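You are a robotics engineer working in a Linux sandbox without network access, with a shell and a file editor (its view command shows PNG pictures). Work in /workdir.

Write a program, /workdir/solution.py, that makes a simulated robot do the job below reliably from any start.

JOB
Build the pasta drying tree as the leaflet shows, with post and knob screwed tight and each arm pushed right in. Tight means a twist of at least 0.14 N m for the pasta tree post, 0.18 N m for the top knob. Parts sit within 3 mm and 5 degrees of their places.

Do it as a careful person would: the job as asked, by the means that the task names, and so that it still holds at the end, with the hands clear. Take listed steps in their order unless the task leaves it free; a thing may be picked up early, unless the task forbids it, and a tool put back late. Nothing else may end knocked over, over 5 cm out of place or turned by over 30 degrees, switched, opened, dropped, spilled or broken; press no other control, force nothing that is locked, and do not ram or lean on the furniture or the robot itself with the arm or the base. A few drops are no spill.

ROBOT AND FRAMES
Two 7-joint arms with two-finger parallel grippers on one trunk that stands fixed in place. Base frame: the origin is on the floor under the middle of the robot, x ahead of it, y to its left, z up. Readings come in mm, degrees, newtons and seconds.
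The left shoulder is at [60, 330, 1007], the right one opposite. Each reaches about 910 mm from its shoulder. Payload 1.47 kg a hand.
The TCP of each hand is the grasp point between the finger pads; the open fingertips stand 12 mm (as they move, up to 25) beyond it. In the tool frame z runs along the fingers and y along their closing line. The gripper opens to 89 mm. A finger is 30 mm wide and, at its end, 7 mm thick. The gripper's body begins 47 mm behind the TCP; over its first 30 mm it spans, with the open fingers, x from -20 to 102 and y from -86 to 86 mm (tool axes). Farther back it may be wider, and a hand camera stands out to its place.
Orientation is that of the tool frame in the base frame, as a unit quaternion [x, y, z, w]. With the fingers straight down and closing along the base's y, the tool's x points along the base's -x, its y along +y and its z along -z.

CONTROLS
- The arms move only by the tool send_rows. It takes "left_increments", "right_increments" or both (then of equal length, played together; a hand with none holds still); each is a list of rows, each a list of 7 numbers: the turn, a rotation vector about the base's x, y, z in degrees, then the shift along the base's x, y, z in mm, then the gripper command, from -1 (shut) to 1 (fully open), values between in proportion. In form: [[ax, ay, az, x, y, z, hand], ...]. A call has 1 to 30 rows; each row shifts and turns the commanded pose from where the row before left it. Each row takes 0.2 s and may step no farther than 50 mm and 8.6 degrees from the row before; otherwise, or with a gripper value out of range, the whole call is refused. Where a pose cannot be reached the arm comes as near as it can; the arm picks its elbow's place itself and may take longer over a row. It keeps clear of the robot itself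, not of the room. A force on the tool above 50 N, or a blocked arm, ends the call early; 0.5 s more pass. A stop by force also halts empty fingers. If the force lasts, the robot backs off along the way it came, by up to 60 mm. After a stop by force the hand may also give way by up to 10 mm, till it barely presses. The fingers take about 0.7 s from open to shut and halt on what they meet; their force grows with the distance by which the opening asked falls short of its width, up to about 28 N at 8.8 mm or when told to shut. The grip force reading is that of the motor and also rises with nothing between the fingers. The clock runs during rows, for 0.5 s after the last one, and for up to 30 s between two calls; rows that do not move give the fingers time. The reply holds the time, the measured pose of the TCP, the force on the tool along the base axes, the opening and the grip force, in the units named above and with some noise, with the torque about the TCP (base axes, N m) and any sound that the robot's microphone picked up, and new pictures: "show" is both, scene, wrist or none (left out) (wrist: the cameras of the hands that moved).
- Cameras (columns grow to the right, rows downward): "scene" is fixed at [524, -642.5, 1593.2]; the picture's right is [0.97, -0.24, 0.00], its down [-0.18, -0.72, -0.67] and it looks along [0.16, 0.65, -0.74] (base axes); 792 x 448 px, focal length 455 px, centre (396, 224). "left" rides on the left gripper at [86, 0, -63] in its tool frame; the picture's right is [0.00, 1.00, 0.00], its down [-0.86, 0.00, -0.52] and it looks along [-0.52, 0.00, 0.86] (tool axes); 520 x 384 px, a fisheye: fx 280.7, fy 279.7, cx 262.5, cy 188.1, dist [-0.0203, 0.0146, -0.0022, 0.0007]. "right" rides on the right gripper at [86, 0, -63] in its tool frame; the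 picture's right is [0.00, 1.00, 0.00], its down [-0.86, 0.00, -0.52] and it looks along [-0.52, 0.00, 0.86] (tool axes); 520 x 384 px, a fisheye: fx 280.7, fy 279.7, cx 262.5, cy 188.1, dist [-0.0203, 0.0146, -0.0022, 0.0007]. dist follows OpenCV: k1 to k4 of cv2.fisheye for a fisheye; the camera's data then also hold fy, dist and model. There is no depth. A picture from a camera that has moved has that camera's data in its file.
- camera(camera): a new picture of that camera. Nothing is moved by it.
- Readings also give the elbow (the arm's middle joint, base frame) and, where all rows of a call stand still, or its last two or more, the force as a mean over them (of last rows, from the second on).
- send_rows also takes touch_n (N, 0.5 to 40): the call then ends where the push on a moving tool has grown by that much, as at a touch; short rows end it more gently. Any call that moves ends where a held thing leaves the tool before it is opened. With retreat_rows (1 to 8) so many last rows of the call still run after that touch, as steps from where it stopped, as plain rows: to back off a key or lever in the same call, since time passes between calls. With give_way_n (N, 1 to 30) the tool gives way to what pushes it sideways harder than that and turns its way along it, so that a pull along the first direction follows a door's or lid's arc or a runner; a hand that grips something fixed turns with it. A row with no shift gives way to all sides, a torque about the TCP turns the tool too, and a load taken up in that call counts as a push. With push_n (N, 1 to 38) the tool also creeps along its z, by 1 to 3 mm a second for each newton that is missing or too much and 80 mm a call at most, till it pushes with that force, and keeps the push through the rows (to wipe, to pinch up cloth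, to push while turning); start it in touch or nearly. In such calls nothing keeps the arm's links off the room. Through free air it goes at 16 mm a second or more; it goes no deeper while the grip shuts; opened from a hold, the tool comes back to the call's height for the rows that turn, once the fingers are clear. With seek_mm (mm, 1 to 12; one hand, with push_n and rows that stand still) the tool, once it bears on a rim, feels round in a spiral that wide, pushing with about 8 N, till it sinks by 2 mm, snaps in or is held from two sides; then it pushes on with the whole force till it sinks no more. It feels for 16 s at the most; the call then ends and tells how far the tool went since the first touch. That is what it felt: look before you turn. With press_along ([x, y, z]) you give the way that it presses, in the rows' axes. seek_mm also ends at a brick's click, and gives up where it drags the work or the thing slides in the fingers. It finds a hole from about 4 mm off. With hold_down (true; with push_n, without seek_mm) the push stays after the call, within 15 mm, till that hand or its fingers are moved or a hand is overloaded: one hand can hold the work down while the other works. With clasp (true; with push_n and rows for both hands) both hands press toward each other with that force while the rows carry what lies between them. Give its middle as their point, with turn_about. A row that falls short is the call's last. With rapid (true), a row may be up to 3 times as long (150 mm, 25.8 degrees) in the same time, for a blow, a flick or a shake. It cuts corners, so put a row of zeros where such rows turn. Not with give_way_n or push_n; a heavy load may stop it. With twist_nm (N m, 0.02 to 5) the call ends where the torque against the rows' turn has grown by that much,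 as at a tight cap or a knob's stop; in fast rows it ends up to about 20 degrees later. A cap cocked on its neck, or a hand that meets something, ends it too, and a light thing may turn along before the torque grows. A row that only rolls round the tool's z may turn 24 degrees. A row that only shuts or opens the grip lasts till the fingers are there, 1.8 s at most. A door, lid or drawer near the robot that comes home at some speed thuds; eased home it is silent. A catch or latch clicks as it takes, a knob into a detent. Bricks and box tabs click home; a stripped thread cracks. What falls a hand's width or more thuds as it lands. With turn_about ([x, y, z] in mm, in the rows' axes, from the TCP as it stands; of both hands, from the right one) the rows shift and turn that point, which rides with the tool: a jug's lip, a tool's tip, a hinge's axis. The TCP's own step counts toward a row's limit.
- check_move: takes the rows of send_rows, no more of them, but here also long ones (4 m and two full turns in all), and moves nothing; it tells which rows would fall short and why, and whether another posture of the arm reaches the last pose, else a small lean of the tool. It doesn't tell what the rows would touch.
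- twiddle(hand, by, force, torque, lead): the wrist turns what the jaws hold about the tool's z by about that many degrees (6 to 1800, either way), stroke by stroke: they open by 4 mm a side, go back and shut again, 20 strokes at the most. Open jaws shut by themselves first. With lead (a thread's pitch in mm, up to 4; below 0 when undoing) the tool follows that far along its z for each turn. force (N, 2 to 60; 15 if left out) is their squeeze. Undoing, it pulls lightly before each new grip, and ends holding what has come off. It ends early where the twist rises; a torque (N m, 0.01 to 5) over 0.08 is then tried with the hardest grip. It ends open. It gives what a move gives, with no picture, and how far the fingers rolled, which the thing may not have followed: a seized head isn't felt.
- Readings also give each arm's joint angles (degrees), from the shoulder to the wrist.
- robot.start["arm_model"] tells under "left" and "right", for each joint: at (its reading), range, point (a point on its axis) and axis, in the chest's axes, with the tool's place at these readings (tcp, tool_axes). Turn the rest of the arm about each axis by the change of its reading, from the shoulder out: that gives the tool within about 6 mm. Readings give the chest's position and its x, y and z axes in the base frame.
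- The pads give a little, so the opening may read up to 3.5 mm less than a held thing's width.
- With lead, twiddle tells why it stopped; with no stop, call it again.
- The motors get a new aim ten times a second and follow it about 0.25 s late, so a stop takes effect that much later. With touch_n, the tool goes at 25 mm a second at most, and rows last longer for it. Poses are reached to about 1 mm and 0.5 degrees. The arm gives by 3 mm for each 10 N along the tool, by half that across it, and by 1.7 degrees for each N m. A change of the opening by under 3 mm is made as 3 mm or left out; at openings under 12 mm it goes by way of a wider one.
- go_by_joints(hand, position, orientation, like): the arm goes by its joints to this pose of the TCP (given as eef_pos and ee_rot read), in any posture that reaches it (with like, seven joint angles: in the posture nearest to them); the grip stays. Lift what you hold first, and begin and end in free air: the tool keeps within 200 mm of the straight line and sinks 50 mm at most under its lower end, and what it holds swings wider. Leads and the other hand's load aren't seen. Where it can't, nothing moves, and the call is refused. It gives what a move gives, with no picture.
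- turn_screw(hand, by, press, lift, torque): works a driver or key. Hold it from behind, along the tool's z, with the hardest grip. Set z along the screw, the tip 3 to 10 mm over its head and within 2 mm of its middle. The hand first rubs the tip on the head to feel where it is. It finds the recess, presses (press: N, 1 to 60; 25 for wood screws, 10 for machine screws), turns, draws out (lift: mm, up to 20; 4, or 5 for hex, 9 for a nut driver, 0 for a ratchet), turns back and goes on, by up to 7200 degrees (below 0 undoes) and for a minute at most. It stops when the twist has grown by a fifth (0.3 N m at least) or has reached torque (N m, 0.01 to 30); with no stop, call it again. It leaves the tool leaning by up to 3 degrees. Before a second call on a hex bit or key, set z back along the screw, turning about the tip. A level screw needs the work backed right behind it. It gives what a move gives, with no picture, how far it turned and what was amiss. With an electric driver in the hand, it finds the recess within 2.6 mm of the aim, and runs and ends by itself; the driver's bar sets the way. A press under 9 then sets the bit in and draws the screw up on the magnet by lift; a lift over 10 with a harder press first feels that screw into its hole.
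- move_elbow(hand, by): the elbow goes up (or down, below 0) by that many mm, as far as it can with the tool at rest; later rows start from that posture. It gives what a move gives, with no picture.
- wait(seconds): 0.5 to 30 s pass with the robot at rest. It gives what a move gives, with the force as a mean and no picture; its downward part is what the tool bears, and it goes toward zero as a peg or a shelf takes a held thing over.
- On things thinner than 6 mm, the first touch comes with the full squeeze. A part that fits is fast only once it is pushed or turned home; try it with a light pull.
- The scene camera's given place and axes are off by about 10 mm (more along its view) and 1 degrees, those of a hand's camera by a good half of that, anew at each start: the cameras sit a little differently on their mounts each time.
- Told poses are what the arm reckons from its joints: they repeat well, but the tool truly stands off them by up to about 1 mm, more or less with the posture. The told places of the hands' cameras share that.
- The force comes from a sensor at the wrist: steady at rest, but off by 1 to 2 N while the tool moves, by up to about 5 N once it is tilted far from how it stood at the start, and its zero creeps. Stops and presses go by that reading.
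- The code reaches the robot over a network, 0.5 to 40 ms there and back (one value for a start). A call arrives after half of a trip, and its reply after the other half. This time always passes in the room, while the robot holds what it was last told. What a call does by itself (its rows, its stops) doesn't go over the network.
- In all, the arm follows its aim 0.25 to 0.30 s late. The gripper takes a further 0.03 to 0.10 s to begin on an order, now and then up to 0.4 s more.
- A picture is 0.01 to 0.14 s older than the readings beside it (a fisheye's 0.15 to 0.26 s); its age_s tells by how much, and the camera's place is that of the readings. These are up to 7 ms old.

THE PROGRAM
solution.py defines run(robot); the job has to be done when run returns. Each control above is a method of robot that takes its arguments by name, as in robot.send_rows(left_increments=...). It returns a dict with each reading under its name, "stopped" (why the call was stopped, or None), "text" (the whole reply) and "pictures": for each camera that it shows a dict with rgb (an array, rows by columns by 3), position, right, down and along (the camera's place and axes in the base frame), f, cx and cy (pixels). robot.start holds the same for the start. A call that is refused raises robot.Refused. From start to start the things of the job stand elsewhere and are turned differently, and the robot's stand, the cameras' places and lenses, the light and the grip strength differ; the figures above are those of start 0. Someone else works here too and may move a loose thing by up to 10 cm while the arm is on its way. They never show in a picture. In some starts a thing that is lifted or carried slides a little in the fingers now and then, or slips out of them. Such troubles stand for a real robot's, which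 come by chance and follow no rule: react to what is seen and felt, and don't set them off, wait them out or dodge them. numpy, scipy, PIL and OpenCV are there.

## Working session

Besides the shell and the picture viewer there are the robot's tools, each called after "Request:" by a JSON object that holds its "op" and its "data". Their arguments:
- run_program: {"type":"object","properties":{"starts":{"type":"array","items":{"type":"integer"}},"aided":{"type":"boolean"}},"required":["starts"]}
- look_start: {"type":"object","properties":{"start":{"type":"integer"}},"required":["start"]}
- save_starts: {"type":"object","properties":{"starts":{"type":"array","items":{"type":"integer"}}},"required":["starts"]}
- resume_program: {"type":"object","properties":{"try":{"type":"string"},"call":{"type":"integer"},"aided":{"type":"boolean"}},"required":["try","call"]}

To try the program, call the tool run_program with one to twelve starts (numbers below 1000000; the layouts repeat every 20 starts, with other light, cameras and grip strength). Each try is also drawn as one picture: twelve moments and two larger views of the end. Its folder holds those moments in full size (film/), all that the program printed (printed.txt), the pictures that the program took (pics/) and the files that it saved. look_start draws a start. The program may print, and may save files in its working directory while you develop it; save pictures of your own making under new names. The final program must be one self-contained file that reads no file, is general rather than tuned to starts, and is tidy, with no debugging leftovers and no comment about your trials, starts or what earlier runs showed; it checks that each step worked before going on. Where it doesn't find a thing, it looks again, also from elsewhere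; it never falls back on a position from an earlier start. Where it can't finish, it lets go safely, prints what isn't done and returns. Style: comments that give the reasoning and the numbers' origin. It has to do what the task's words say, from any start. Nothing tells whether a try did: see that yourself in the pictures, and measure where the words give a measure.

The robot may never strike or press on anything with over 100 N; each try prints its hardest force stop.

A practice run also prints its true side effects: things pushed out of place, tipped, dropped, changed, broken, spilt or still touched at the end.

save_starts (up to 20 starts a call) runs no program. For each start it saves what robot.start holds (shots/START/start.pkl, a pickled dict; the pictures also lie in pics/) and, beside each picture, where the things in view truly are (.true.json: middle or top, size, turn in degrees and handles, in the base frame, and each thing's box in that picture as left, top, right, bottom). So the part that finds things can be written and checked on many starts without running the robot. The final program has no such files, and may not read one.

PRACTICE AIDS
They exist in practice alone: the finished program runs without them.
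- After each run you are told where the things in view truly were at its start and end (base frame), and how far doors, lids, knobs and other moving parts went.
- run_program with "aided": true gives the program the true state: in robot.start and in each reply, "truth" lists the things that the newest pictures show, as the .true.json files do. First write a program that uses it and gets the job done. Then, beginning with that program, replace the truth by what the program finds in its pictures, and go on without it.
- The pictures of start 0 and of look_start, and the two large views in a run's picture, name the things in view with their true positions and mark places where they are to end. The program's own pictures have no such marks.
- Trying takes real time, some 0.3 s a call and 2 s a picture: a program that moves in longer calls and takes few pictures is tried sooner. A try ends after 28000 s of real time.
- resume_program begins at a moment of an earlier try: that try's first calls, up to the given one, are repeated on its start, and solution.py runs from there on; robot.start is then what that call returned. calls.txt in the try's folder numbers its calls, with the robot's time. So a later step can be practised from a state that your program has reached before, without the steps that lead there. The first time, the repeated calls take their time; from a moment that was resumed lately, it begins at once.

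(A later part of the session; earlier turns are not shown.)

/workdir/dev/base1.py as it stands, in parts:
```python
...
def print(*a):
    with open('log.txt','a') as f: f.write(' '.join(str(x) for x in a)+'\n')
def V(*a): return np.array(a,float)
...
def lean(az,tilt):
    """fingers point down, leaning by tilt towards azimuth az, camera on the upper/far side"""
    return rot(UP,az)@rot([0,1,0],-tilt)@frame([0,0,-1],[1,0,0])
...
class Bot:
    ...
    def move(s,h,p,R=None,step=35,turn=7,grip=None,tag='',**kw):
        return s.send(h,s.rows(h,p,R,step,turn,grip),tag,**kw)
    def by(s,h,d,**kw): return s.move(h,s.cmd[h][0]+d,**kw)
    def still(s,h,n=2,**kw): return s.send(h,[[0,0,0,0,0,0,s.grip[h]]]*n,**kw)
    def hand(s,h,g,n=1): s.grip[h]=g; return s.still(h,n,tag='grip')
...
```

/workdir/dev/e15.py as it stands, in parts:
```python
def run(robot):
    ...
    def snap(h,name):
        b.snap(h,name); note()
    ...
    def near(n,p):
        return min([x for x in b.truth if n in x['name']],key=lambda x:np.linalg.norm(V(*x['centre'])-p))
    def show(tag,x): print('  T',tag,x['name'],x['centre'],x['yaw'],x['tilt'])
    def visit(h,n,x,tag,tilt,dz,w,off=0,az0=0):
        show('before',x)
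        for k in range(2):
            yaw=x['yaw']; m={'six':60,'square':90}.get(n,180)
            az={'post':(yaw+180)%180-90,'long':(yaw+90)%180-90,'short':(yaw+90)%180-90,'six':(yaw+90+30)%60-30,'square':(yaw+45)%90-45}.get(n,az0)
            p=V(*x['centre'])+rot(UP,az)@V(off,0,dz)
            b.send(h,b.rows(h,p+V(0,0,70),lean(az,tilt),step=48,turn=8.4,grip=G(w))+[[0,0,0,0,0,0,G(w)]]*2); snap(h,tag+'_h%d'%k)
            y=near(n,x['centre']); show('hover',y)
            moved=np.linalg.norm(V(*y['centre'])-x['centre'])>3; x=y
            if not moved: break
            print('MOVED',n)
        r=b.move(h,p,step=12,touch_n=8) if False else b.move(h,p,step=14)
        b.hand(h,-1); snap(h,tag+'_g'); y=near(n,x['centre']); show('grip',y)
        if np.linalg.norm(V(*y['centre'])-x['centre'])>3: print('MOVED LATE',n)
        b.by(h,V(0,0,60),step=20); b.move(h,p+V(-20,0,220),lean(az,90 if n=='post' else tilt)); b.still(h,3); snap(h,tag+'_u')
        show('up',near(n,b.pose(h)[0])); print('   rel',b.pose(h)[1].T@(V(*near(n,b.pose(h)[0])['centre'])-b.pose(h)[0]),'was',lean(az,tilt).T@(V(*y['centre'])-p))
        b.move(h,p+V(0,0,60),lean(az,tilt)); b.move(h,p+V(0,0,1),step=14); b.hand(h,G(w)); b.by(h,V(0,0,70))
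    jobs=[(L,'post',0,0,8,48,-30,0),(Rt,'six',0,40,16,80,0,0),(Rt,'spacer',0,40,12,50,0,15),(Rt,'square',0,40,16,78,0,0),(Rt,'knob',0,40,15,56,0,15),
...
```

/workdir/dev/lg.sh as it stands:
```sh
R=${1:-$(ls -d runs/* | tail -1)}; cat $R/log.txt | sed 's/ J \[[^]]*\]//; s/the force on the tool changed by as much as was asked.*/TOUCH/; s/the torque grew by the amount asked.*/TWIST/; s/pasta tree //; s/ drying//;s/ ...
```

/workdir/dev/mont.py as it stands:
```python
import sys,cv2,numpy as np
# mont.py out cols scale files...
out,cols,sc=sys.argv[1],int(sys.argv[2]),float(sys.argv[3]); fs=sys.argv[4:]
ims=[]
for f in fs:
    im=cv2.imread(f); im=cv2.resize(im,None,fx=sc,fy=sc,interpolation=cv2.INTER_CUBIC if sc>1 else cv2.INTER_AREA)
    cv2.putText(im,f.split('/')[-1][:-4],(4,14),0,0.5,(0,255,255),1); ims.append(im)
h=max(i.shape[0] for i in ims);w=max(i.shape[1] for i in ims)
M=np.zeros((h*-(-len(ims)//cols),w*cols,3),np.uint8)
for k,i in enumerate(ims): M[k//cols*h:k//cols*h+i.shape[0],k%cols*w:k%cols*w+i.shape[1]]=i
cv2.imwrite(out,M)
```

```bash
cd /workdir && python3 - <<'EOF'
s=open('dev/e15.py').read()
s=s.replace("""        r=b.move(h,p,step=12,touch_n=8) if False else b.move(h,p,step=14)
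        b.hand(h,-1); snap(h,tag+'_g'); y=near(n,x['centre']); show('grip',y)
        if np.linalg.norm(V(*y['centre'])-x['centre'])>3: print('MOVED LATE',n)
        b.by(h,V(0,0,60),step=20); b.move(h,p+V(-20,0,220),lean(az,90 if n=='post' else tilt)); b.still(h,3); snap(h,tag+'_u')
""","""        b.move(h,p+V(0,0,42),step=14); b.still(h); snap(h,tag+'_l'); y=near(n,x['centre'])
        if np.linalg.norm(V(*y['centre'])-x['centre'])>4: print('MOVED LOW',n); b.by(h,V(0,0,60)); snap(h,tag+'_x'); return
        r=b.move(h,p,step=14,touch_n=5); b.still(h); snap(h,tag+'_d'); y=near(n,x['centre'])
        if np.linalg.norm(V(*y['centre'])-x['centre'])>4: print('MOVED LATE',n); b.by(h,V(0,0,100)); snap(h,tag+'_x'); return
        b.hand(h,-1); snap(h,tag+'_g'); y=near(n,x['centre']); show('grip',y)
        for q,R in((p+V(0,0,60),None),(p+V(-20,0,220),lean(az,90 if n=='post' else tilt)),(p+V(-20,-80 if h==L else 80,230),None),(p+V(-20,0,220),None)):
            r=b.move(h,q,R,step=20)
            if r[h+'_finger_gap']<3:
                print('LOST',n,q-p); b.move(h,p+V(0,0,140),lean(az,tilt),grip=1); b.still(h,5); snap(h,tag+'_x'); return
        b.still(h,3); snap(h,tag+'_u')
""")
s=s.replace("b.move(h,p+V(0,0,60),lean(az,tilt)); b.move(h,p+V(0,0,1),step=14);","b.move(h,p+V(0,0,60),lean(az,tilt)); b.move(h,p+V(0,0,15),step=14); b.move(h,p+V(0,0,1),step=14,touch_n=5);")
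open('dev/e16.py','w').write(s)
EOF
cat dev/base1.py dev/e16.py > solution.py
cat > dev/chg.py <<'EOF'
import pickle,glob,os,sys,numpy as np
for r in sys.argv[1:]:
    L=[]
    for f in glob.glob(f'{r}/*.pkl'):
        if 'start.pkl' in f: continue
        d=pickle.load(open(f,'rb')); L.append((d['last']['time'],os.path.basename(f),d['truth']))
    L.sort(key=lambda x:x[0]); K={}
    for t,f,T in L:
        for x in T:
            c=np.array(x['centre'])
            if c[2]>800: continue
            l=K.setdefault(x['name'],[])
            if not any(np.linalg.norm(c-y[0])<4 and abs(x['tilt']-y[1])<30 for y in l):
                if t>36: print(r[5:],t,f,x['name'],x['centre'],x['yaw'],x['tilt'],'was',min(l,key=lambda y:np.linalg.norm(c-y[0]))[0] if l else None)
                l.append((c,x['tilt']))
EOF
```

```text
(no output)
```

Request:
{"op": "run_program", "data": {"starts": [7,8,9,10,11,12,13,14,15,16,17,18], "aided": true}}

```text
start 7: the program ran to its end; ended at 257 s after 225 calls; force stops 0; side effects: none; picture: runs/017_start7/film.png
truly, at the start (base frame, mm): pasta tree foot middle [681.0, -13.0, 761.0], turned -21.0 degrees; six-sided hub middle [588.0, -231.0, 757.0], turned -89.0 degrees; long drying arm middle [673.0, 425.0, 761.0], turned 0.0 degrees; long drying arm middle [673.0, 390.0, 761.0], turned 0.0 degrees; long drying arm middle [673.0, 355.0, 761.0], turned 0.0 degrees; long drying arm middle [673.0, 320.0, 761.0], turned 0.0 degrees; long drying arm middle [673.0, 285.0, 761.0], turned 0.0 degrees; long drying arm middle [672.0, 250.0, 761.0], turned 0.0 degrees; square hub middle [688.0, -230.0, 757.0], turned -89.0 degrees; short drying arm middle [624.0, -326.0, 761.0], turned 1.0 degrees; short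 drying arm middle [624.0, -361.0, 761.0], turned 1.0 degrees; short drying arm middle [624.0, -396.0, 761.0], turned 1.0 degrees; short drying arm middle [625.0, -431.0, 761.0], turned 1.0 degrees; spacer sleeve middle [783.0, -229.0, 766.0], turned -89.0 degrees; pasta tree post middle [672.0, 204.0, 766.0], turned -90.0 degrees; top knob middle [784.0, -319.0, 761.0], turned -89.0 degrees
truly, at the end (base frame, mm): pasta tree foot middle [681.0, -13.0, 761.0], turned -21.0 degrees; six-sided hub middle [588.0, -232.0, 757.0], turned -89.0 degrees; long drying arm middle [673.0, 425.0, 761.0], turned 0.0 degrees; long drying arm middle [673.0, 390.0, 761.0], turned 0.0 degrees; long drying arm middle [673.0, 355.0, 761.0], turned 0.0 degrees; long drying arm middle [673.0, 320.0, 761.0], turned 0.0 degrees; long drying arm middle [673.0, 285.0, 761.0], turned 0.0 degrees; long drying arm middle [673.0, 250.0, 761.0], turned 0.0 degrees; square hub middle [687.0, -231.0, 757.0], turned -89.0 degrees; short drying arm middle [624.0, -327.0, 761.0], turned 1.0 degrees; short drying arm middle [624.0, -362.0, 761.0], turned 1.0 degrees; short drying arm middle [625.0, -397.0, 761.0], turned 1.0 degrees; short drying arm middle [625.0, -432.0, 761.0], turned 1.0 degrees; spacer sleeve middle [783.0, -230.0, 766.0], turned -90.0 degrees; pasta tree post middle [672.0, 204.0, 766.0], turned -90.0 degrees; top knob middle [784.0, -320.0, 761.0], turned -91.0 degrees

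start 8: the program ran to its end; ended at 244 s after 211 calls; force stops 0; side effects: none; picture: runs/017_start8/film.png
truly, at the start (base frame, mm): pasta tree foot middle [641.0, 103.0, 761.0], turned 57.0 degrees; six-sided hub middle [586.0, -128.0, 757.0], turned -87.0 degrees; long drying arm middle [670.0, 540.0, 761.0], turned 3.0 degrees; long drying arm middle [672.0, 505.0, 761.0], turned 3.0 degrees; long drying arm middle [674.0, 470.0, 761.0], turned 3.0 degrees; long drying arm middle [676.0, 435.0, 761.0], turned 3.0 degrees; long drying arm middle [678.0, 400.0, 761.0], turned 3.0 degrees; long drying arm middle [680.0, 365.0, 761.0], turned 3.0 degrees; square hub middle [686.0, -124.0, 757.0], turned -87.0 degrees; short drying arm middle [625.0, -222.0, 761.0], turned 3.0 degrees; short drying arm middle [627.0, -257.0, 761.0], turned 3.0 degrees; short drying arm middle [629.0, -292.0, 761.0], turned 3.0 degrees; short drying arm middle [630.0, -327.0, 761.0], turned 3.0 degrees; spacer sleeve middle [781.0, -119.0, 766.0], turned -87.0 degrees; pasta tree post middle [683.0, 319.0, 766.0], turned -86.0 degrees; top knob middle [785.0, -209.0, 761.0], turned -87.0 degrees
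truly, at the end (base frame, mm): pasta tree foot middle [641.0, 103.0, 761.0], turned 57.0 degrees; six-sided hub middle [586.0, -129.0, 757.0], turned -87.0 degrees; long drying arm middle [670.0, 539.0, 761.0], turned 3.0 degrees; long drying arm middle [672.0, 505.0, 761.0], turned 3.0 degrees; long drying arm middle [674.0, 469.0, 761.0], turned 3.0 degrees; long drying arm middle [676.0, 435.0, 761.0], turned 3.0 degrees; long drying arm middle [678.0, 400.0, 761.0], turned 3.0 degrees; long drying arm middle [681.0, 364.0, 761.0], turned 3.0 degrees; square hub middle [665.0, -176.0, 757.0], turned -94.0 degrees; short drying arm middle [624.0, -222.0, 761.0], turned 3.0 degrees; short drying arm middle [627.0, -257.0, 761.0], turned 3.0 degrees; short drying arm middle [629.0, -292.0, 761.0], turned 3.0 degrees; short drying arm middle [630.0, -327.0, 761.0], turned 3.0 degrees; spacer sleeve middle [781.0, -120.0, 766.0], turned -89.0 degrees; pasta tree post middle [683.0, 319.0, 766.0], turned -86.0 degrees; top knob middle [785.0, -209.0, 761.0], turned -90.0 degrees

start 9: the program ran to its end; ended at 260 s after 225 calls; force stops 0; side effects: none; picture: runs/017_start9/film.png
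truly, at the start (base frame, mm): pasta tree foot middle [716.0, 64.0, 761.0], turned -102.0 degrees; six-sided hub middle [632.0, -170.0, 757.0], turned -88.0 degrees; long drying arm middle [735.0, 463.0, 761.0], turned 0.0 degrees; long drying arm middle [736.0, 428.0, 761.0], turned 0.0 degrees; long drying arm middle [736.0, 393.0, 761.0], turned 0.0 degrees; long drying arm middle [736.0, 358.0, 761.0], turned 0.0 degrees; long drying arm middle [736.0, 323.0, 761.0], turned 0.0 degrees; long drying arm middle [736.0, 288.0, 761.0], turned 0.0 degrees; square hub middle [732.0, -166.0, 757.0], turned -88.0 degrees; short drying arm middle [670.0, -264.0, 761.0], turned 2.0 degrees; short drying arm middle [671.0, -299.0, 761.0], turned 2.0 degrees; short drying arm middle [673.0, -334.0, 761.0], turned 2.0 degrees; short drying arm middle [674.0, -369.0, 761.0], turned 2.0 degrees; spacer sleeve middle [827.0, -163.0, 766.0], turned -88.0 degrees; pasta tree post middle [737.0, 241.0, 766.0], turned -90.0 degrees; top knob middle [830.0, -253.0, 761.0], turned -88.0 degrees
truly, at the end (base frame, mm): pasta tree foot middle [716.0, 64.0, 761.0], turned -102.0 degrees; six-sided hub middle [632.0, -169.0, 757.0], turned -88.0 degrees; long drying arm middle [735.0, 465.0, 761.0], turned 0.0 degrees; long drying arm middle [735.0, 430.0, 761.0], turned 0.0 degrees; long drying arm middle [735.0, 395.0, 761.0], turned 0.0 degrees; long drying arm middle [736.0, 359.0, 761.0], turned 0.0 degrees; long drying arm middle [736.0, 324.0, 761.0], turned 0.0 degrees; long drying arm middle [736.0, 290.0, 761.0], turned 0.0 degrees; square hub middle [732.0, -166.0, 757.0], turned -88.0 degrees; short drying arm middle [671.0, -264.0, 761.0], turned 2.0 degrees; short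 drying arm middle [671.0, -299.0, 761.0], turned 2.0 degrees; short drying arm middle [673.0, -334.0, 761.0], turned 2.0 degrees; short drying arm middle [674.0, -369.0, 761.0], turned 2.0 degrees; spacer sleeve middle [827.0, -163.0, 766.0], turned -90.0 degrees; pasta tree post middle [737.0, 244.0, 766.0], turned -90.0 degrees; top knob middle [830.0, -253.0, 761.0], turned -91.0 degrees

start 10: the program ran to its end; ended at 263 s after 225 calls; force stops 0; side effects: none; picture: runs/017_start10/film.png
truly, at the start (base frame, mm): pasta tree foot middle [667.0, 53.0, 761.0], turned 169.0 degrees; six-sided hub middle [598.0, -159.0, 757.0], turned -93.0 degrees; long drying arm middle [685.0, 480.0, 761.0], turned -1.0 degrees; long drying arm middle [685.0, 445.0, 761.0], turned -1.0 degrees; long drying arm middle [685.0, 410.0, 761.0], turned -1.0 degrees; long drying arm middle [684.0, 375.0, 761.0], turned -1.0 degrees; long drying arm middle [684.0, 340.0, 761.0], turned -1.0 degrees; long drying arm middle [684.0, 305.0, 761.0], turned -1.0 degrees; square hub middle [698.0, -165.0, 757.0], turned -93.0 degrees; short drying arm middle [627.0, -256.0, 761.0], turned -3.0 degrees; short drying arm middle [625.0, -291.0, 761.0], turned -3.0 degrees; short drying arm middle [623.0, -326.0, 761.0], turned -3.0 degrees; short drying arm middle [621.0, -361.0, 761.0], turned -3.0 degrees; spacer sleeve middle [793.0, -170.0, 766.0], turned -93.0 degrees; pasta tree post middle [683.0, 259.0, 766.0], turned -91.0 degrees; top knob middle [787.0, -260.0, 761.0], turned -93.0 degrees
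truly, at the end (base frame, mm): pasta tree foot middle [667.0, 53.0, 761.0], turned 169.0 degrees; six-sided hub middle [598.0, -161.0, 757.0], turned -93.0 degrees; long drying arm middle [685.0, 481.0, 761.0], turned -1.0 degrees; long drying arm middle [685.0, 446.0, 761.0], turned -1.0 degrees; long drying arm middle [685.0, 412.0, 761.0], turned -1.0 degrees; long drying arm middle [684.0, 376.0, 761.0], turned -1.0 degrees; long drying arm middle [684.0, 341.0, 761.0], turned -1.0 degrees; long drying arm middle [684.0, 307.0, 761.0], turned -1.0 degrees; square hub middle [698.0, -166.0, 757.0], turned -93.0 degrees; short drying arm middle [628.0, -257.0, 761.0], turned -3.0 degrees; short drying arm middle [625.0, -292.0, 761.0], turned -3.0 degrees; short drying arm middle [623.0, -327.0, 761.0], turned -3.0 degrees; short drying arm middle [621.0, -362.0, 761.0], turned -3.0 degrees; spacer sleeve middle [793.0, -172.0, 766.0], turned -93.0 degrees; pasta tree post middle [683.0, 260.0, 766.0], turned -91.0 degrees; top knob middle [788.0, -261.0, 761.0], turned -93.0 degrees

start 11: the program ran to its end; ended at 260 s after 225 calls; force stops 0; side effects: none; picture: runs/017_start11/film.png
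truly, at the start (base frame, mm): pasta tree foot middle [666.0, 52.0, 761.0], turned 95.0 degrees; six-sided hub middle [596.0, -164.0, 757.0], turned -91.0 degrees; long drying arm middle [676.0, 485.0, 761.0], turned 0.0 degrees; long drying arm middle [676.0, 450.0, 761.0], turned 0.0 degrees; long drying arm middle [676.0, 415.0, 761.0], turned 0.0 degrees; long drying arm middle [676.0, 380.0, 761.0], turned 0.0 degrees; long drying arm middle [676.0, 345.0, 761.0], turned 0.0 degrees; long drying arm middle [676.0, 310.0, 761.0], turned 0.0 degrees; square hub middle [696.0, -166.0, 757.0], turned -91.0 degrees; short drying arm middle [629.0, -260.0, 761.0], turned -1.0 degrees; short drying arm middle [628.0, -295.0, 761.0], turned -1.0 degrees; short drying arm middle [627.0, -330.0, 761.0], turned -1.0 degrees; short drying arm middle [626.0, -365.0, 761.0], turned -1.0 degrees; spacer sleeve middle [791.0, -168.0, 766.0], turned -91.0 degrees; pasta tree post middle [676.0, 264.0, 766.0], turned -90.0 degrees; top knob middle [789.0, -258.0, 761.0], turned -91.0 degrees
truly, at the end (base frame, mm): pasta tree foot middle [666.0, 52.0, 761.0], turned 95.0 degrees; six-sided hub middle [596.0, -164.0, 757.0], turned -91.0 degrees; long drying arm middle [676.0, 485.0, 761.0], turned 0.0 degrees; long drying arm middle [676.0, 450.0, 761.0], turned 0.0 degrees; long drying arm middle [676.0, 416.0, 761.0], turned 0.0 degrees; long drying arm middle [676.0, 380.0, 761.0], turned 0.0 degrees; long drying arm middle [676.0, 345.0, 761.0], turned 0.0 degrees; long drying arm middle [676.0, 310.0, 761.0], turned 0.0 degrees; square hub middle [697.0, -166.0, 757.0], turned -91.0 degrees; short drying arm middle [629.0, -260.0, 761.0], turned -1.0 degrees;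 short drying arm middle [628.0, -295.0, 761.0], turned -1.0 degrees; short drying arm middle [627.0, -330.0, 761.0], turned -1.0 degrees; short drying arm middle [626.0, -365.0, 761.0], turned -1.0 degrees; spacer sleeve middle [791.0, -168.0, 766.0], turned -92.0 degrees; pasta tree post middle [676.0, 264.0, 766.0], turned -90.0 degrees; top knob middle [790.0, -259.0, 761.0], turned -93.0 degrees

start 12: the program ran to its end; ended at 260 s after 225 calls; force stops 0; side effects: none; picture: runs/017_start12/film.png
truly, at the start (base frame, mm): pasta tree foot middle [711.0, -57.0, 761.0], turned 174.0 degrees; six-sided hub middle [637.0, -271.0, 757.0], turned -89.0 degrees; long drying arm middle [734.0, 380.0, 761.0], turned 1.0 degrees; long drying arm middle [734.0, 345.0, 761.0], turned 1.0 degrees; long drying arm middle [735.0, 310.0, 761.0], turned 1.0 degrees; long drying arm middle [735.0, 275.0, 761.0], turned 1.0 degrees; long drying arm middle [735.0, 240.0, 761.0], turned 1.0 degrees; long drying arm middle [736.0, 205.0, 761.0], turned 1.0 degrees; square hub middle [737.0, -270.0, 757.0], turned -89.0 degrees; short drying arm middle [673.0, -366.0, 761.0], turned 1.0 degrees; short drying arm middle [673.0, -401.0, 761.0], turned 1.0 degrees; short drying arm middle [673.0, -436.0, 761.0], turned 1.0 degrees; short drying arm middle [674.0, -471.0, 761.0], turned 1.0 degrees; spacer sleeve middle [832.0, -269.0, 766.0], turned -89.0 degrees; pasta tree post middle [736.0, 158.0, 766.0], turned -89.0 degrees; top knob middle [833.0, -359.0, 761.0], turned -89.0 degrees
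truly, at the end (base frame, mm): pasta tree foot middle [711.0, -57.0, 761.0], turned 174.0 degrees; six-sided hub middle [636.0, -273.0, 757.0], turned -89.0 degrees; long drying arm middle [733.0, 381.0, 761.0], turned 1.0 degrees; long drying arm middle [734.0, 346.0, 761.0], turned 1.0 degrees; long drying arm middle [734.0, 312.0, 761.0], turned 1.0 degrees; long drying arm middle [735.0, 276.0, 761.0], turned 1.0 degrees; long drying arm middle [735.0, 241.0, 761.0], turned 1.0 degrees; long drying arm middle [736.0, 206.0, 761.0], turned 1.0 degrees; square hub middle [737.0, -272.0, 757.0], turned -89.0 degrees; short drying arm middle [672.0, -367.0, 761.0], turned 1.0 degrees; short drying arm middle [673.0, -402.0, 761.0], turned 1.0 degrees; short drying arm middle [673.0, -437.0, 761.0], turned 1.0 degrees; short drying arm middle [674.0, -472.0, 761.0], turned 1.0 degrees; spacer sleeve middle [832.0, -272.0, 766.0], turned -92.0 degrees; pasta tree post middle [736.0, 160.0, 766.0], turned -89.0 degrees; top knob middle [834.0, -361.0, 761.0], turned -92.0 degrees

start 13: the program ran to its end; ended at 265 s after 225 calls; force stops 0; side effects: none; picture: runs/017_start13/film.png
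truly, at the start (base frame, mm): pasta tree foot middle [719.0, 98.0, 761.0], turned -170.0 degrees; six-sided hub middle [647.0, -102.0, 757.0], turned -95.0 degrees; long drying arm middle [731.0, 532.0, 761.0], turned -2.0 degrees; long drying arm middle [730.0, 497.0, 761.0], turned -2.0 degrees; long drying arm middle [729.0, 462.0, 761.0], turned -2.0 degrees; long drying arm middle [728.0, 427.0, 761.0], turned -2.0 degrees; long drying arm middle [727.0, 392.0, 761.0], turned -2.0 degrees; long drying arm middle [726.0, 357.0, 761.0], turned -2.0 degrees; square hub middle [746.0, -110.0, 757.0], turned -95.0 degrees; short drying arm middle [674.0, -200.0, 761.0], turned -5.0 degrees; short drying arm middle [671.0, -235.0, 761.0], turned -5.0 degrees; short drying arm middle [668.0, -270.0, 761.0], turned -5.0 degrees; short drying arm middle [665.0, -305.0, 761.0], turned -5.0 degrees; spacer sleeve middle [841.0, -118.0, 766.0], turned -95.0 degrees; pasta tree post middle [724.0, 311.0, 766.0], turned -92.0 degrees; top knob middle [834.0, -207.0, 761.0], turned -95.0 degrees
truly, at the end (base frame, mm): pasta tree foot middle [719.0, 98.0, 761.0], turned -170.0 degrees; six-sided hub middle [647.0, -105.0, 757.0], turned -95.0 degrees; long drying arm middle [731.0, 532.0, 761.0], turned -2.0 degrees; long drying arm middle [730.0, 497.0, 761.0], turned -2.0 degrees; long drying arm middle [728.0, 462.0, 761.0], turned -2.0 degrees; long drying arm middle [728.0, 427.0, 761.0], turned -2.0 degrees; long drying arm middle [727.0, 392.0, 761.0], turned -2.0 degrees; long drying arm middle [726.0, 357.0, 761.0], turned -2.0 degrees; square hub middle [745.0, -113.0, 757.0], turned -95.0 degrees; short drying arm middle [674.0, -202.0, 761.0], turned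 -5.0 degrees; short drying arm middle [671.0, -236.0, 761.0], turned -5.0 degrees; short drying arm middle [668.0, -271.0, 761.0], turned -5.0 degrees; short drying arm middle [665.0, -306.0, 761.0], turned -5.0 degrees; spacer sleeve middle [842.0, -120.0, 766.0], turned -94.0 degrees; pasta tree post middle [725.0, 312.0, 766.0], turned -92.0 degrees; top knob middle [833.0, -209.0, 761.0], turned -94.0 degrees

start 14: the program ran to its end; ended at 260 s after 225 calls; force stops 0; side effects: none; picture: runs/017_start14/film.png
truly, at the start (base frame, mm): pasta tree foot middle [679.0, 59.0, 761.0], turned 102.0 degrees; six-sided hub middle [595.0, -165.0, 757.0], turned -90.0 degrees; long drying arm middle [687.0, 488.0, 761.0], turned 1.0 degrees; long drying arm middle [688.0, 453.0, 761.0], turned 1.0 degrees; long drying arm middle [689.0, 418.0, 761.0], turned 1.0 degrees; long drying arm middle [689.0, 383.0, 761.0], turned 1.0 degrees; long drying arm middle [690.0, 348.0, 761.0], turned 1.0 degrees; long drying arm middle [691.0, 313.0, 761.0], turned 1.0 degrees; square hub middle [695.0, -165.0, 757.0], turned -90.0 degrees; short drying arm middle [630.0, -261.0, 761.0], turned 0.0 degrees; short drying arm middle [630.0, -296.0, 761.0], turned 0.0 degrees; short drying arm middle [630.0, -331.0, 761.0], turned 0.0 degrees; short drying arm middle [630.0, -366.0, 761.0], turned 0.0 degrees; spacer sleeve middle [790.0, -165.0, 766.0], turned -90.0 degrees; pasta tree post middle [692.0, 267.0, 766.0], turned -89.0 degrees; top knob middle [790.0, -255.0, 761.0], turned -90.0 degrees
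truly, at the end (base frame, mm): pasta tree foot middle [679.0, 59.0, 761.0], turned 102.0 degrees; six-sided hub middle [595.0, -167.0, 757.0], turned -90.0 degrees; long drying arm middle [687.0, 489.0, 761.0], turned 1.0 degrees; long drying arm middle [688.0, 454.0, 761.0], turned 1.0 degrees; long drying arm middle [689.0, 419.0, 761.0], turned 1.0 degrees; long drying arm middle [689.0, 384.0, 761.0], turned 1.0 degrees; long drying arm middle [690.0, 349.0, 761.0], turned 1.0 degrees; long drying arm middle [692.0, 314.0, 761.0], turned 1.0 degrees; square hub middle [695.0, -167.0, 757.0], turned -90.0 degrees; short drying arm middle [630.0, -262.0, 761.0], turned 0.0 degrees; short drying arm middle [630.0, -296.0, 761.0], turned 0.0 degrees; short drying arm middle [631.0, -332.0, 761.0], turned 0.0 degrees; short drying arm middle [630.0, -366.0, 761.0], turned 0.0 degrees; spacer sleeve middle [790.0, -167.0, 766.0], turned -92.0 degrees; pasta tree post middle [692.0, 268.0, 766.0], turned -89.0 degrees; top knob middle [791.0, -257.0, 761.0], turned -92.0 degrees

start 15: the program ran to its end; ended at 257 s after 225 calls; force stops 0; side effects: none; picture: runs/017_start15/film.png
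truly, at the start (base frame, mm): pasta tree foot middle [723.0, 46.0, 761.0], turned -76.0 degrees; six-sided hub middle [583.0, -182.0, 757.0], turned -88.0 degrees; long drying arm middle [679.0, 468.0, 761.0], turned -2.0 degrees; long drying arm middle [678.0, 433.0, 761.0], turned -2.0 degrees; long drying arm middle [677.0, 398.0, 761.0], turned -2.0 degrees; long drying arm middle [675.0, 363.0, 761.0], turned -2.0 degrees; long drying arm middle [674.0, 328.0, 761.0], turned -2.0 degrees; long drying arm middle [673.0, 293.0, 761.0], turned -2.0 degrees; square hub middle [683.0, -178.0, 757.0], turned -88.0 degrees; short drying arm middle [621.0, -276.0, 761.0], turned 2.0 degrees; short drying arm middle [622.0, -311.0, 761.0], turned 2.0 degrees; short drying arm middle [623.0, -346.0, 761.0], turned 2.0 degrees; short drying arm middle [625.0, -381.0, 761.0], turned 2.0 degrees; spacer sleeve middle [778.0, -175.0, 766.0], turned -88.0 degrees; pasta tree post middle [672.0, 247.0, 766.0], turned -92.0 degrees; top knob middle [781.0, -265.0, 761.0], turned -88.0 degrees
truly, at the end (base frame, mm): pasta tree foot middle [723.0, 46.0, 761.0], turned -76.0 degrees; six-sided hub middle [583.0, -182.0, 757.0], turned -88.0 degrees; long drying arm middle [679.0, 468.0, 761.0], turned -2.0 degrees; long drying arm middle [678.0, 433.0, 761.0], turned -2.0 degrees; long drying arm middle [676.0, 398.0, 761.0], turned -2.0 degrees; long drying arm middle [675.0, 363.0, 761.0], turned -2.0 degrees; long drying arm middle [674.0, 328.0, 761.0], turned -2.0 degrees; long drying arm middle [673.0, 293.0, 761.0], turned -2.0 degrees; square hub middle [683.0, -178.0, 757.0], turned -88.0 degrees; short drying arm middle [622.0, -276.0, 761.0], turned 2.0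 degrees; short drying arm middle [622.0, -311.0, 761.0], turned 2.0 degrees; short drying arm middle [624.0, -346.0, 761.0], turned 2.0 degrees; short drying arm middle [625.0, -381.0, 761.0], turned 2.0 degrees; spacer sleeve middle [778.0, -176.0, 766.0], turned -90.0 degrees; pasta tree post middle [671.0, 247.0, 766.0], turned -92.0 degrees; top knob middle [781.0, -267.0, 761.0], turned -91.0 degrees

start 16: the program ran to its end; ended at 257 s after 225 calls; force stops 0; side effects: none; picture: runs/017_start16/film.png
truly, at the start (base frame, mm): pasta tree foot middle [720.0, 64.0, 761.0], turned -101.0 degrees; six-sided hub middle [595.0, -165.0, 757.0], turned -90.0 degrees; long drying arm middle [693.0, 474.0, 761.0], turned -2.0 degrees; long drying arm middle [692.0, 439.0, 761.0], turned -2.0 degrees; long drying arm middle [691.0, 404.0, 761.0], turned -2.0 degrees; long drying arm middle [690.0, 369.0, 761.0], turned -2.0 degrees; long drying arm middle [689.0, 334.0, 761.0], turned -2.0 degrees; long drying arm middle [688.0, 299.0, 761.0], turned -2.0 degrees; square hub middle [695.0, -165.0, 757.0], turned -90.0 degrees; short drying arm middle [630.0, -261.0, 761.0], turned 0.0 degrees; short drying arm middle [630.0, -296.0, 761.0], turned 0.0 degrees; short drying arm middle [630.0, -331.0, 761.0], turned 0.0 degrees; short drying arm middle [630.0, -366.0, 761.0], turned 0.0 degrees; spacer sleeve middle [790.0, -165.0, 766.0], turned -90.0 degrees; pasta tree post middle [687.0, 253.0, 766.0], turned -92.0 degrees; top knob middle [790.0, -255.0, 761.0], turned -90.0 degrees
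truly, at the end (base frame, mm): pasta tree foot middle [720.0, 64.0, 761.0], turned -101.0 degrees; six-sided hub middle [595.0, -166.0, 757.0], turned -90.0 degrees; long drying arm middle [693.0, 474.0, 761.0], turned -2.0 degrees; long drying arm middle [692.0, 439.0, 761.0], turned -2.0 degrees; long drying arm middle [691.0, 404.0, 761.0], turned -2.0 degrees; long drying arm middle [690.0, 369.0, 761.0], turned -2.0 degrees; long drying arm middle [689.0, 334.0, 761.0], turned -2.0 degrees; long drying arm middle [688.0, 299.0, 761.0], turned -2.0 degrees; square hub middle [695.0, -165.0, 757.0], turned -90.0 degrees; short drying arm middle [630.0, -261.0, 761.0], turned 0.0 degrees; short drying arm middle [630.0, -296.0, 761.0], turned 0.0 degrees; short drying arm middle [630.0, -331.0, 761.0], turned 0.0 degrees; short drying arm middle [630.0, -366.0, 761.0], turned 0.0 degrees; spacer sleeve middle [788.0, -166.0, 766.0], turned -92.0 degrees; pasta tree post middle [687.0, 253.0, 766.0], turned -92.0 degrees; top knob middle [790.0, -255.0, 761.0], turned -90.0 degrees

start 17: the program ran to its end; ended at 269 s after 225 calls; force stops 0; side effects: none; picture: runs/017_start17/film.png
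truly, at the start (base frame, mm): pasta tree foot middle [725.0, 115.0, 761.0], turned 79.0 degrees; six-sided hub middle [593.0, -129.0, 757.0], turned -88.0 degrees; long drying arm middle [668.0, 514.0, 761.0], turned 0.0 degrees; long drying arm middle [668.0, 479.0, 761.0], turned 0.0 degrees; long drying arm middle [668.0, 444.0, 761.0], turned 0.0 degrees; long drying arm middle [669.0, 409.0, 761.0], turned 0.0 degrees; long drying arm middle [669.0, 374.0, 761.0], turned 0.0 degrees; long drying arm middle [669.0, 339.0, 761.0], turned 0.0 degrees; square hub middle [693.0, -125.0, 757.0], turned -88.0 degrees; short drying arm middle [632.0, -223.0, 761.0], turned 2.0 degrees; short drying arm middle [633.0, -258.0, 761.0], turned 2.0 degrees; short drying arm middle [634.0, -293.0, 761.0], turned 2.0 degrees; short drying arm middle [635.0, -328.0, 761.0], turned 2.0 degrees; spacer sleeve middle [788.0, -121.0, 766.0], turned -88.0 degrees; pasta tree post middle [669.0, 293.0, 766.0], turned -89.0 degrees; top knob middle [791.0, -211.0, 761.0], turned -88.0 degrees
truly, at the end (base frame, mm): pasta tree foot middle [725.0, 115.0, 761.0], turned 79.0 degrees; six-sided hub middle [593.0, -130.0, 757.0], turned -88.0 degrees; long drying arm middle [668.0, 514.0, 761.0], turned 0.0 degrees; long drying arm middle [668.0, 479.0, 761.0], turned 0.0 degrees; long drying arm middle [669.0, 444.0, 761.0], turned 0.0 degrees; long drying arm middle [669.0, 409.0, 761.0], turned 0.0 degrees; long drying arm middle [669.0, 374.0, 761.0], turned 0.0 degrees; long drying arm middle [669.0, 339.0, 761.0], turned 0.0 degrees; square hub middle [693.0, -125.0, 757.0], turned -88.0 degrees; short drying arm middle [632.0, -223.0, 761.0], turned 2.0 degrees; short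 drying arm middle [633.0, -258.0, 761.0], turned 2.0 degrees; short drying arm middle [635.0, -293.0, 761.0], turned 2.0 degrees; short drying arm middle [635.0, -328.0, 761.0], turned 2.0 degrees; spacer sleeve middle [788.0, -123.0, 766.0], turned -92.0 degrees; pasta tree post middle [670.0, 293.0, 766.0], turned -89.0 degrees; top knob middle [790.0, -212.0, 761.0], turned -93.0 degrees

start 18: the program ran to its end; ended at 266 s after 225 calls; force stops 0; side effects: none; picture: runs/017_start18/film.png
truly, at the start (base frame, mm): pasta tree foot middle [702.0, 62.0, 761.0], turned 17.0 degrees; six-sided hub middle [645.0, -165.0, 757.0], turned -90.0 degrees; long drying arm middle [722.0, 487.0, 761.0], turned 5.0 degrees; long drying arm middle [725.0, 452.0, 761.0], turned 5.0 degrees; long drying arm middle [728.0, 418.0, 761.0], turned 5.0 degrees; long drying arm middle [731.0, 383.0, 761.0], turned 5.0 degrees; long drying arm middle [734.0, 348.0, 761.0], turned 5.0 degrees; long drying arm middle [737.0, 313.0, 761.0], turned 5.0 degrees; square hub middle [745.0, -165.0, 757.0], turned -90.0 degrees; short drying arm middle [680.0, -261.0, 761.0], turned 0.0 degrees; short drying arm middle [680.0, -296.0, 761.0], turned 0.0 degrees; short drying arm middle [680.0, -331.0, 761.0], turned 0.0 degrees; short drying arm middle [680.0, -366.0, 761.0], turned 0.0 degrees; spacer sleeve middle [840.0, -165.0, 766.0], turned -90.0 degrees; pasta tree post middle [741.0, 267.0, 766.0], turned -85.0 degrees; top knob middle [840.0, -255.0, 761.0], turned -90.0 degrees
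truly, at the end (base frame, mm): pasta tree foot middle [702.0, 62.0, 761.0], turned 17.0 degrees; six-sided hub middle [645.0, -166.0, 757.0], turned -90.0 degrees; long drying arm middle [721.0, 488.0, 761.0], turned 5.0 degrees; long drying arm middle [725.0, 453.0, 761.0], turned 5.0 degrees; long drying arm middle [728.0, 418.0, 761.0], turned 5.0 degrees; long drying arm middle [731.0, 383.0, 761.0], turned 5.0 degrees; long drying arm middle [734.0, 348.0, 761.0], turned 5.0 degrees; long drying arm middle [737.0, 314.0, 761.0], turned 5.0 degrees; square hub middle [745.0, -166.0, 757.0], turned -90.0 degrees; short drying arm middle [680.0, -262.0, 761.0], turned 0.0 degrees; short drying arm middle [680.0, -296.0, 761.0], turned 0.0 degrees; short drying arm middle [681.0, -331.0, 761.0], turned 0.0 degrees; short drying arm middle [680.0, -366.0, 761.0], turned 0.0 degrees; spacer sleeve middle [839.0, -166.0, 766.0], turned -92.0 degrees; pasta tree post middle [741.0, 268.0, 766.0], turned -85.0 degrees; top knob middle [840.0, -255.0, 761.0], turned -91.0 degrees
```

```bash
cd /workdir; for r in runs/017*; do echo $r; grep -E "MOVED|ERR|LOST|heard|leant" $r/log.txt | sed 's/.* t \([0-9.]*\) /t \1 /' | cut -c1-200; python3 dev/chg.py $r; grep " rel " $r/log.txt | tr -d '[]' | awk '{d=sqrt(($2-$6)^2+($3-$7)^2+($4-$8)^2); if(d>2.6) print "  slide",NR,$0}'; done; du -sh runs
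```

```text
runs/017_start10
  slide 8    rel -10.21  -0.54  10.62 was -7.67  1.    9.23
  slide 9    rel -10.84  -0.14  10.09 was -7.71  0.    9.19
runs/017_start11
  slide 5    rel -12.42   0.53  12.3  was -9.84  0.97 11.32
  slide 9    rel -11.03   0.41  10.6  was -7.71  0.    9.19
runs/017_start12
  slide 8    rel -10.58   0.49  10.17 was -7.71  0.    9.19
runs/017_start13
  slide 8    rel -10.1    0.64  10.45 was -7.65  1.    9.25
  slide 9    rel -10.47   0.27  10.01 was -7.65  1.    9.25
runs/017_start14
  slide 5    rel -12.42   0.25  11.9  was -10.04   1.93  11.16
  slide 9    rel -10.11  -0.09  10.44 was -7.71  1.    9.19
runs/017_start15
  slide 8    rel -10.47   0.49   9.63 was -7.71  0.    9.19
  slide 9    rel -10.54   0.58  10.09 was -7.74  1.    9.17
runs/017_start16
  slide 9    rel -10.2   -0.07  10.76 was -7.71  0.    9.19
runs/017_start17
  slide 3    rel -10.21   0.04  11.28 was -7.27  0.97  8.26
runs/017_start18
  slide 8    rel -10.58  -0.2    9.25 was -7.71  0.    9.19
  slide 9    rel -11.17   0.19   9.68 was -7.71  1.    9.19
runs/017_start7
  slide 8    rel -10.92   0.01  10.42 was -7.71  0.    9.19
  slide 9    rel -11.13  -0.65  10.91 was -7.71  0.    9.19
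runs/017_start8
MOVED LOW square
017_start8 121.4 j3square_l.pkl square hub [665.0, -177.0, 757.0] -94.0 0 was [ 686. -124.  757.]
  slide 7    rel -14.97  -0.13  17.2  was -7.71  0.    9.19
runs/017_start9
  slide 9    rel -10.67  -0.8    9.07 was -7.71  0.    9.19
1.5G	runs
```

```bash
cd /workdir; bash dev/lg.sh runs/017_start8 | grep -A17 "T before long" | tail -18 | cut -c1-190;  bash dev/lg.sh runs/017_start18 | grep -A8 "T before short" | tail -9 | cut -c1-190; python3 - <<'EOF'
import pickle
for n in 'gu':
    d=pickle.load(open(f'runs/017_start8/j6long_{n}.pkl','rb')); print(d['last']['left_eef_pos'],[x for x in d['truth'] if 'long' in x['name'] and (x['centre'][2]>800 or abs(x['centre'][1]-470)<5)])
EOF
python3 dev/mont.py v/a.png 4 0.9 runs/017_start8/{j6long_g,j6long_u,j3square_h0,j3square_l}.png runs/017_start1{0,1,2,3}/j0post_u.png runs/017_start1{4,5,6,7}/cr0.png; df -h . | tail -1
```

```text
  T before long arm [674, 470, 761] 3.0 11
 l at [675.1 469.7 845.3] e [ 1.1 -0.3  2.3] a [ 0.3 -0.4 -0.1] F [-0.2, 0, -0.2] T [-0.02, -0.06, -0.01] gap 23.7 0.0 t 174.6
  T hover long arm [674, 470, 761] 3.0 11
 l at [674.7 469.4 816.4] e [ 0.7 -0.6  1.4] a [ 0.3 -0.3 -0.1] F [-0.3, -0.2, -0.1] T [0.01, -0.06, 0.01] gap 23.7 0.1 t 175.8
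 l at [674.7 469.5 816.6] e [ 0.7 -0.5  1.6] a [ 0.3 -0.3 -0.1] F [-0.1, -0.2, -0.3] T [0.02, -0.06, 0.02] gap 23.7 0.1 t 176.7
 l at [674.9 469.8 774.8] e [ 0.9 -0.2  1.8] a [ 0.3 -0.3 -0.1] F [0.1, -0.5, -0.1] T [0.03, -0.02, 0.06] gap 23.7 0.1 t 179.0
 l at [674.7 469.5 774.8] e [ 0.7 -0.5  1.8] a [ 0.3 -0.3 -0.1] F [-0.1, -0.3, -0.3] T [0.02, -0.05, 0.04] gap 23.7 0.0 t 179.9
grip l at [674.7 469.5 774.8] e [ 0.7 -0.5  1.8] a [ 0.3 -0.3 -0.1] F [-0.1, -0.6, -0.4] T [0.02, -0.07, 0.06] gap 9.6 27.7 t 181.1
  T grip long arm [674, 469, 761] 3.0 11
 l at [674.3 469.4 834.2] e [ 0.3 -0.6  1.2] a [ 0.3 -0.3 -0.1] F [-0.2, -0.2, -0.6] T [0.01, -0.08, 0.03] gap 9.6 27.6 t 182.3
 l at [654.8 469.5 995.3] e [ 0.8 -0.5  2.3] a [ 0.4 -0.3  0.1] F [0.1, -0.1, -0.3] T [-0.01, -0.02, 0.01] gap 9.6 27.9 t 184.7
 l at [ 654.7  390.6 1004.4] e [0.7 0.6 1.4] a [ 0.4 -0.3  0.1] F [0, 0, -0.6] T [-0.01, -0.06, 0.01] gap 9.6 28.5 t 186.2
 l at [654.8 469.6 995.2] e [ 0.8 -0.4  2.2] a [ 0.3 -0.4 -0.1] F [0, -0.5, -0.3] T [0.03, -0.02, 0.04] gap 9.6 27.9 t 187.8
 l at [654.7 469.5 995. ] e [ 0.7 -0.5  2. ] a [ 0.4 -0.4  0.1] F [0, -0.2, -0.2] T [0, -0.02, 0.02] gap 9.6 27.6 t 188.9
  T up long arm [654, 469, 981] 3.0 11
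   rel [-9.62  0.55 10.19] was [-7.75  1.    9.16]
 l at [675.2 469.9 834.4] e [ 1.2 -0.1  1.4] a [ 0.3 -0.2 -0.1] F [-0.2, 0.3, -0.2] T [-0.06, -0.05, -0.02] gap 9.6 28.2 t 190.5
 l at [675.3 469.8 791.6] e [ 1.3 -0.2  3.6] a [ 0.4 -0.4  0.1] F [0, -0.1, 0] T [0, -0.02, 0] gap 9.6 27.9 t 191.9
  T before short arm [680, -331, 761] 0.0 11
 r at [ 682.5 -332.3  845.1] e [ 2.5 -1.3  2.1] a [-0.1 -0.1 -0.1] F [1.4, -0.2, 0.4] T [0.04, 0.2, 0] gap 23.5 0.1 t 243.1
  T hover short arm [680, -331, 761] 0.0 11
 r at [ 682.1 -332.   817.3] e [ 2.1 -1.   2.3] a [-0.1 -0.1 -0.1] F [1.2, 0.1, 0.5] T [0, 0.17, -0.02] gap 23.5 0.0 t 244.9
 r at [ 682.1 -332.   817.2] e [ 2.1 -1.   2.2] a [-0.1 -0.1 -0.1] F [1.1, -0.2, 0.3] T [0.03, 0.15, 0] gap 23.5 0.1 t 245.8
 r at [ 682.  -332.6  774.8] e [ 2.  -1.6  1.8] a [-0.2 -0.1 -0.2] F [1.2, -0.3, 0.2] T [0.04, 0.14, 0.01] gap 23.5 0.1 t 248.2
 r at [ 682.  -332.4  775.1] e [ 2.  -1.4  2.1] a [-0.1 -0.1 -0.1] F [1.1, -0.1, 0.6] T [0.02, 0.18, -0.01] gap 23.5 0.0 t 249.1
grip r at [ 681.8 -331.9  775.3] e [ 1.8 -0.9  2.3] a [-0.2 -0.1 -0.2] F [1.1, 0.1, 0.6] T [0.03, 0.2, 0.03] gap 9.5 24.8 t 250.1
  T grip short arm [680, -332, 761] 0.0 12
[674.7, 469.5, 774.8] [{'name': 'long drying arm', 'centre': [674.0, 469.0, 761.0], 'size': [190.0, 10.0, 10.0], 'yaw': 3.0, 'tilt': 11, 'foot_top_z': [755.0, 767.0]}]
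[654.7, 469.5, 995.0] [{'name': 'long drying arm', 'centre': [654.0, 469.0, 981.0], 'size': [190.0, 10.0, 10.0], 'yaw': 3.0, 'tilt': 11, 'foot_top_z': [975.0, 987.0]}]
/dev/vda        252G  2.9G   79G   4% /
```

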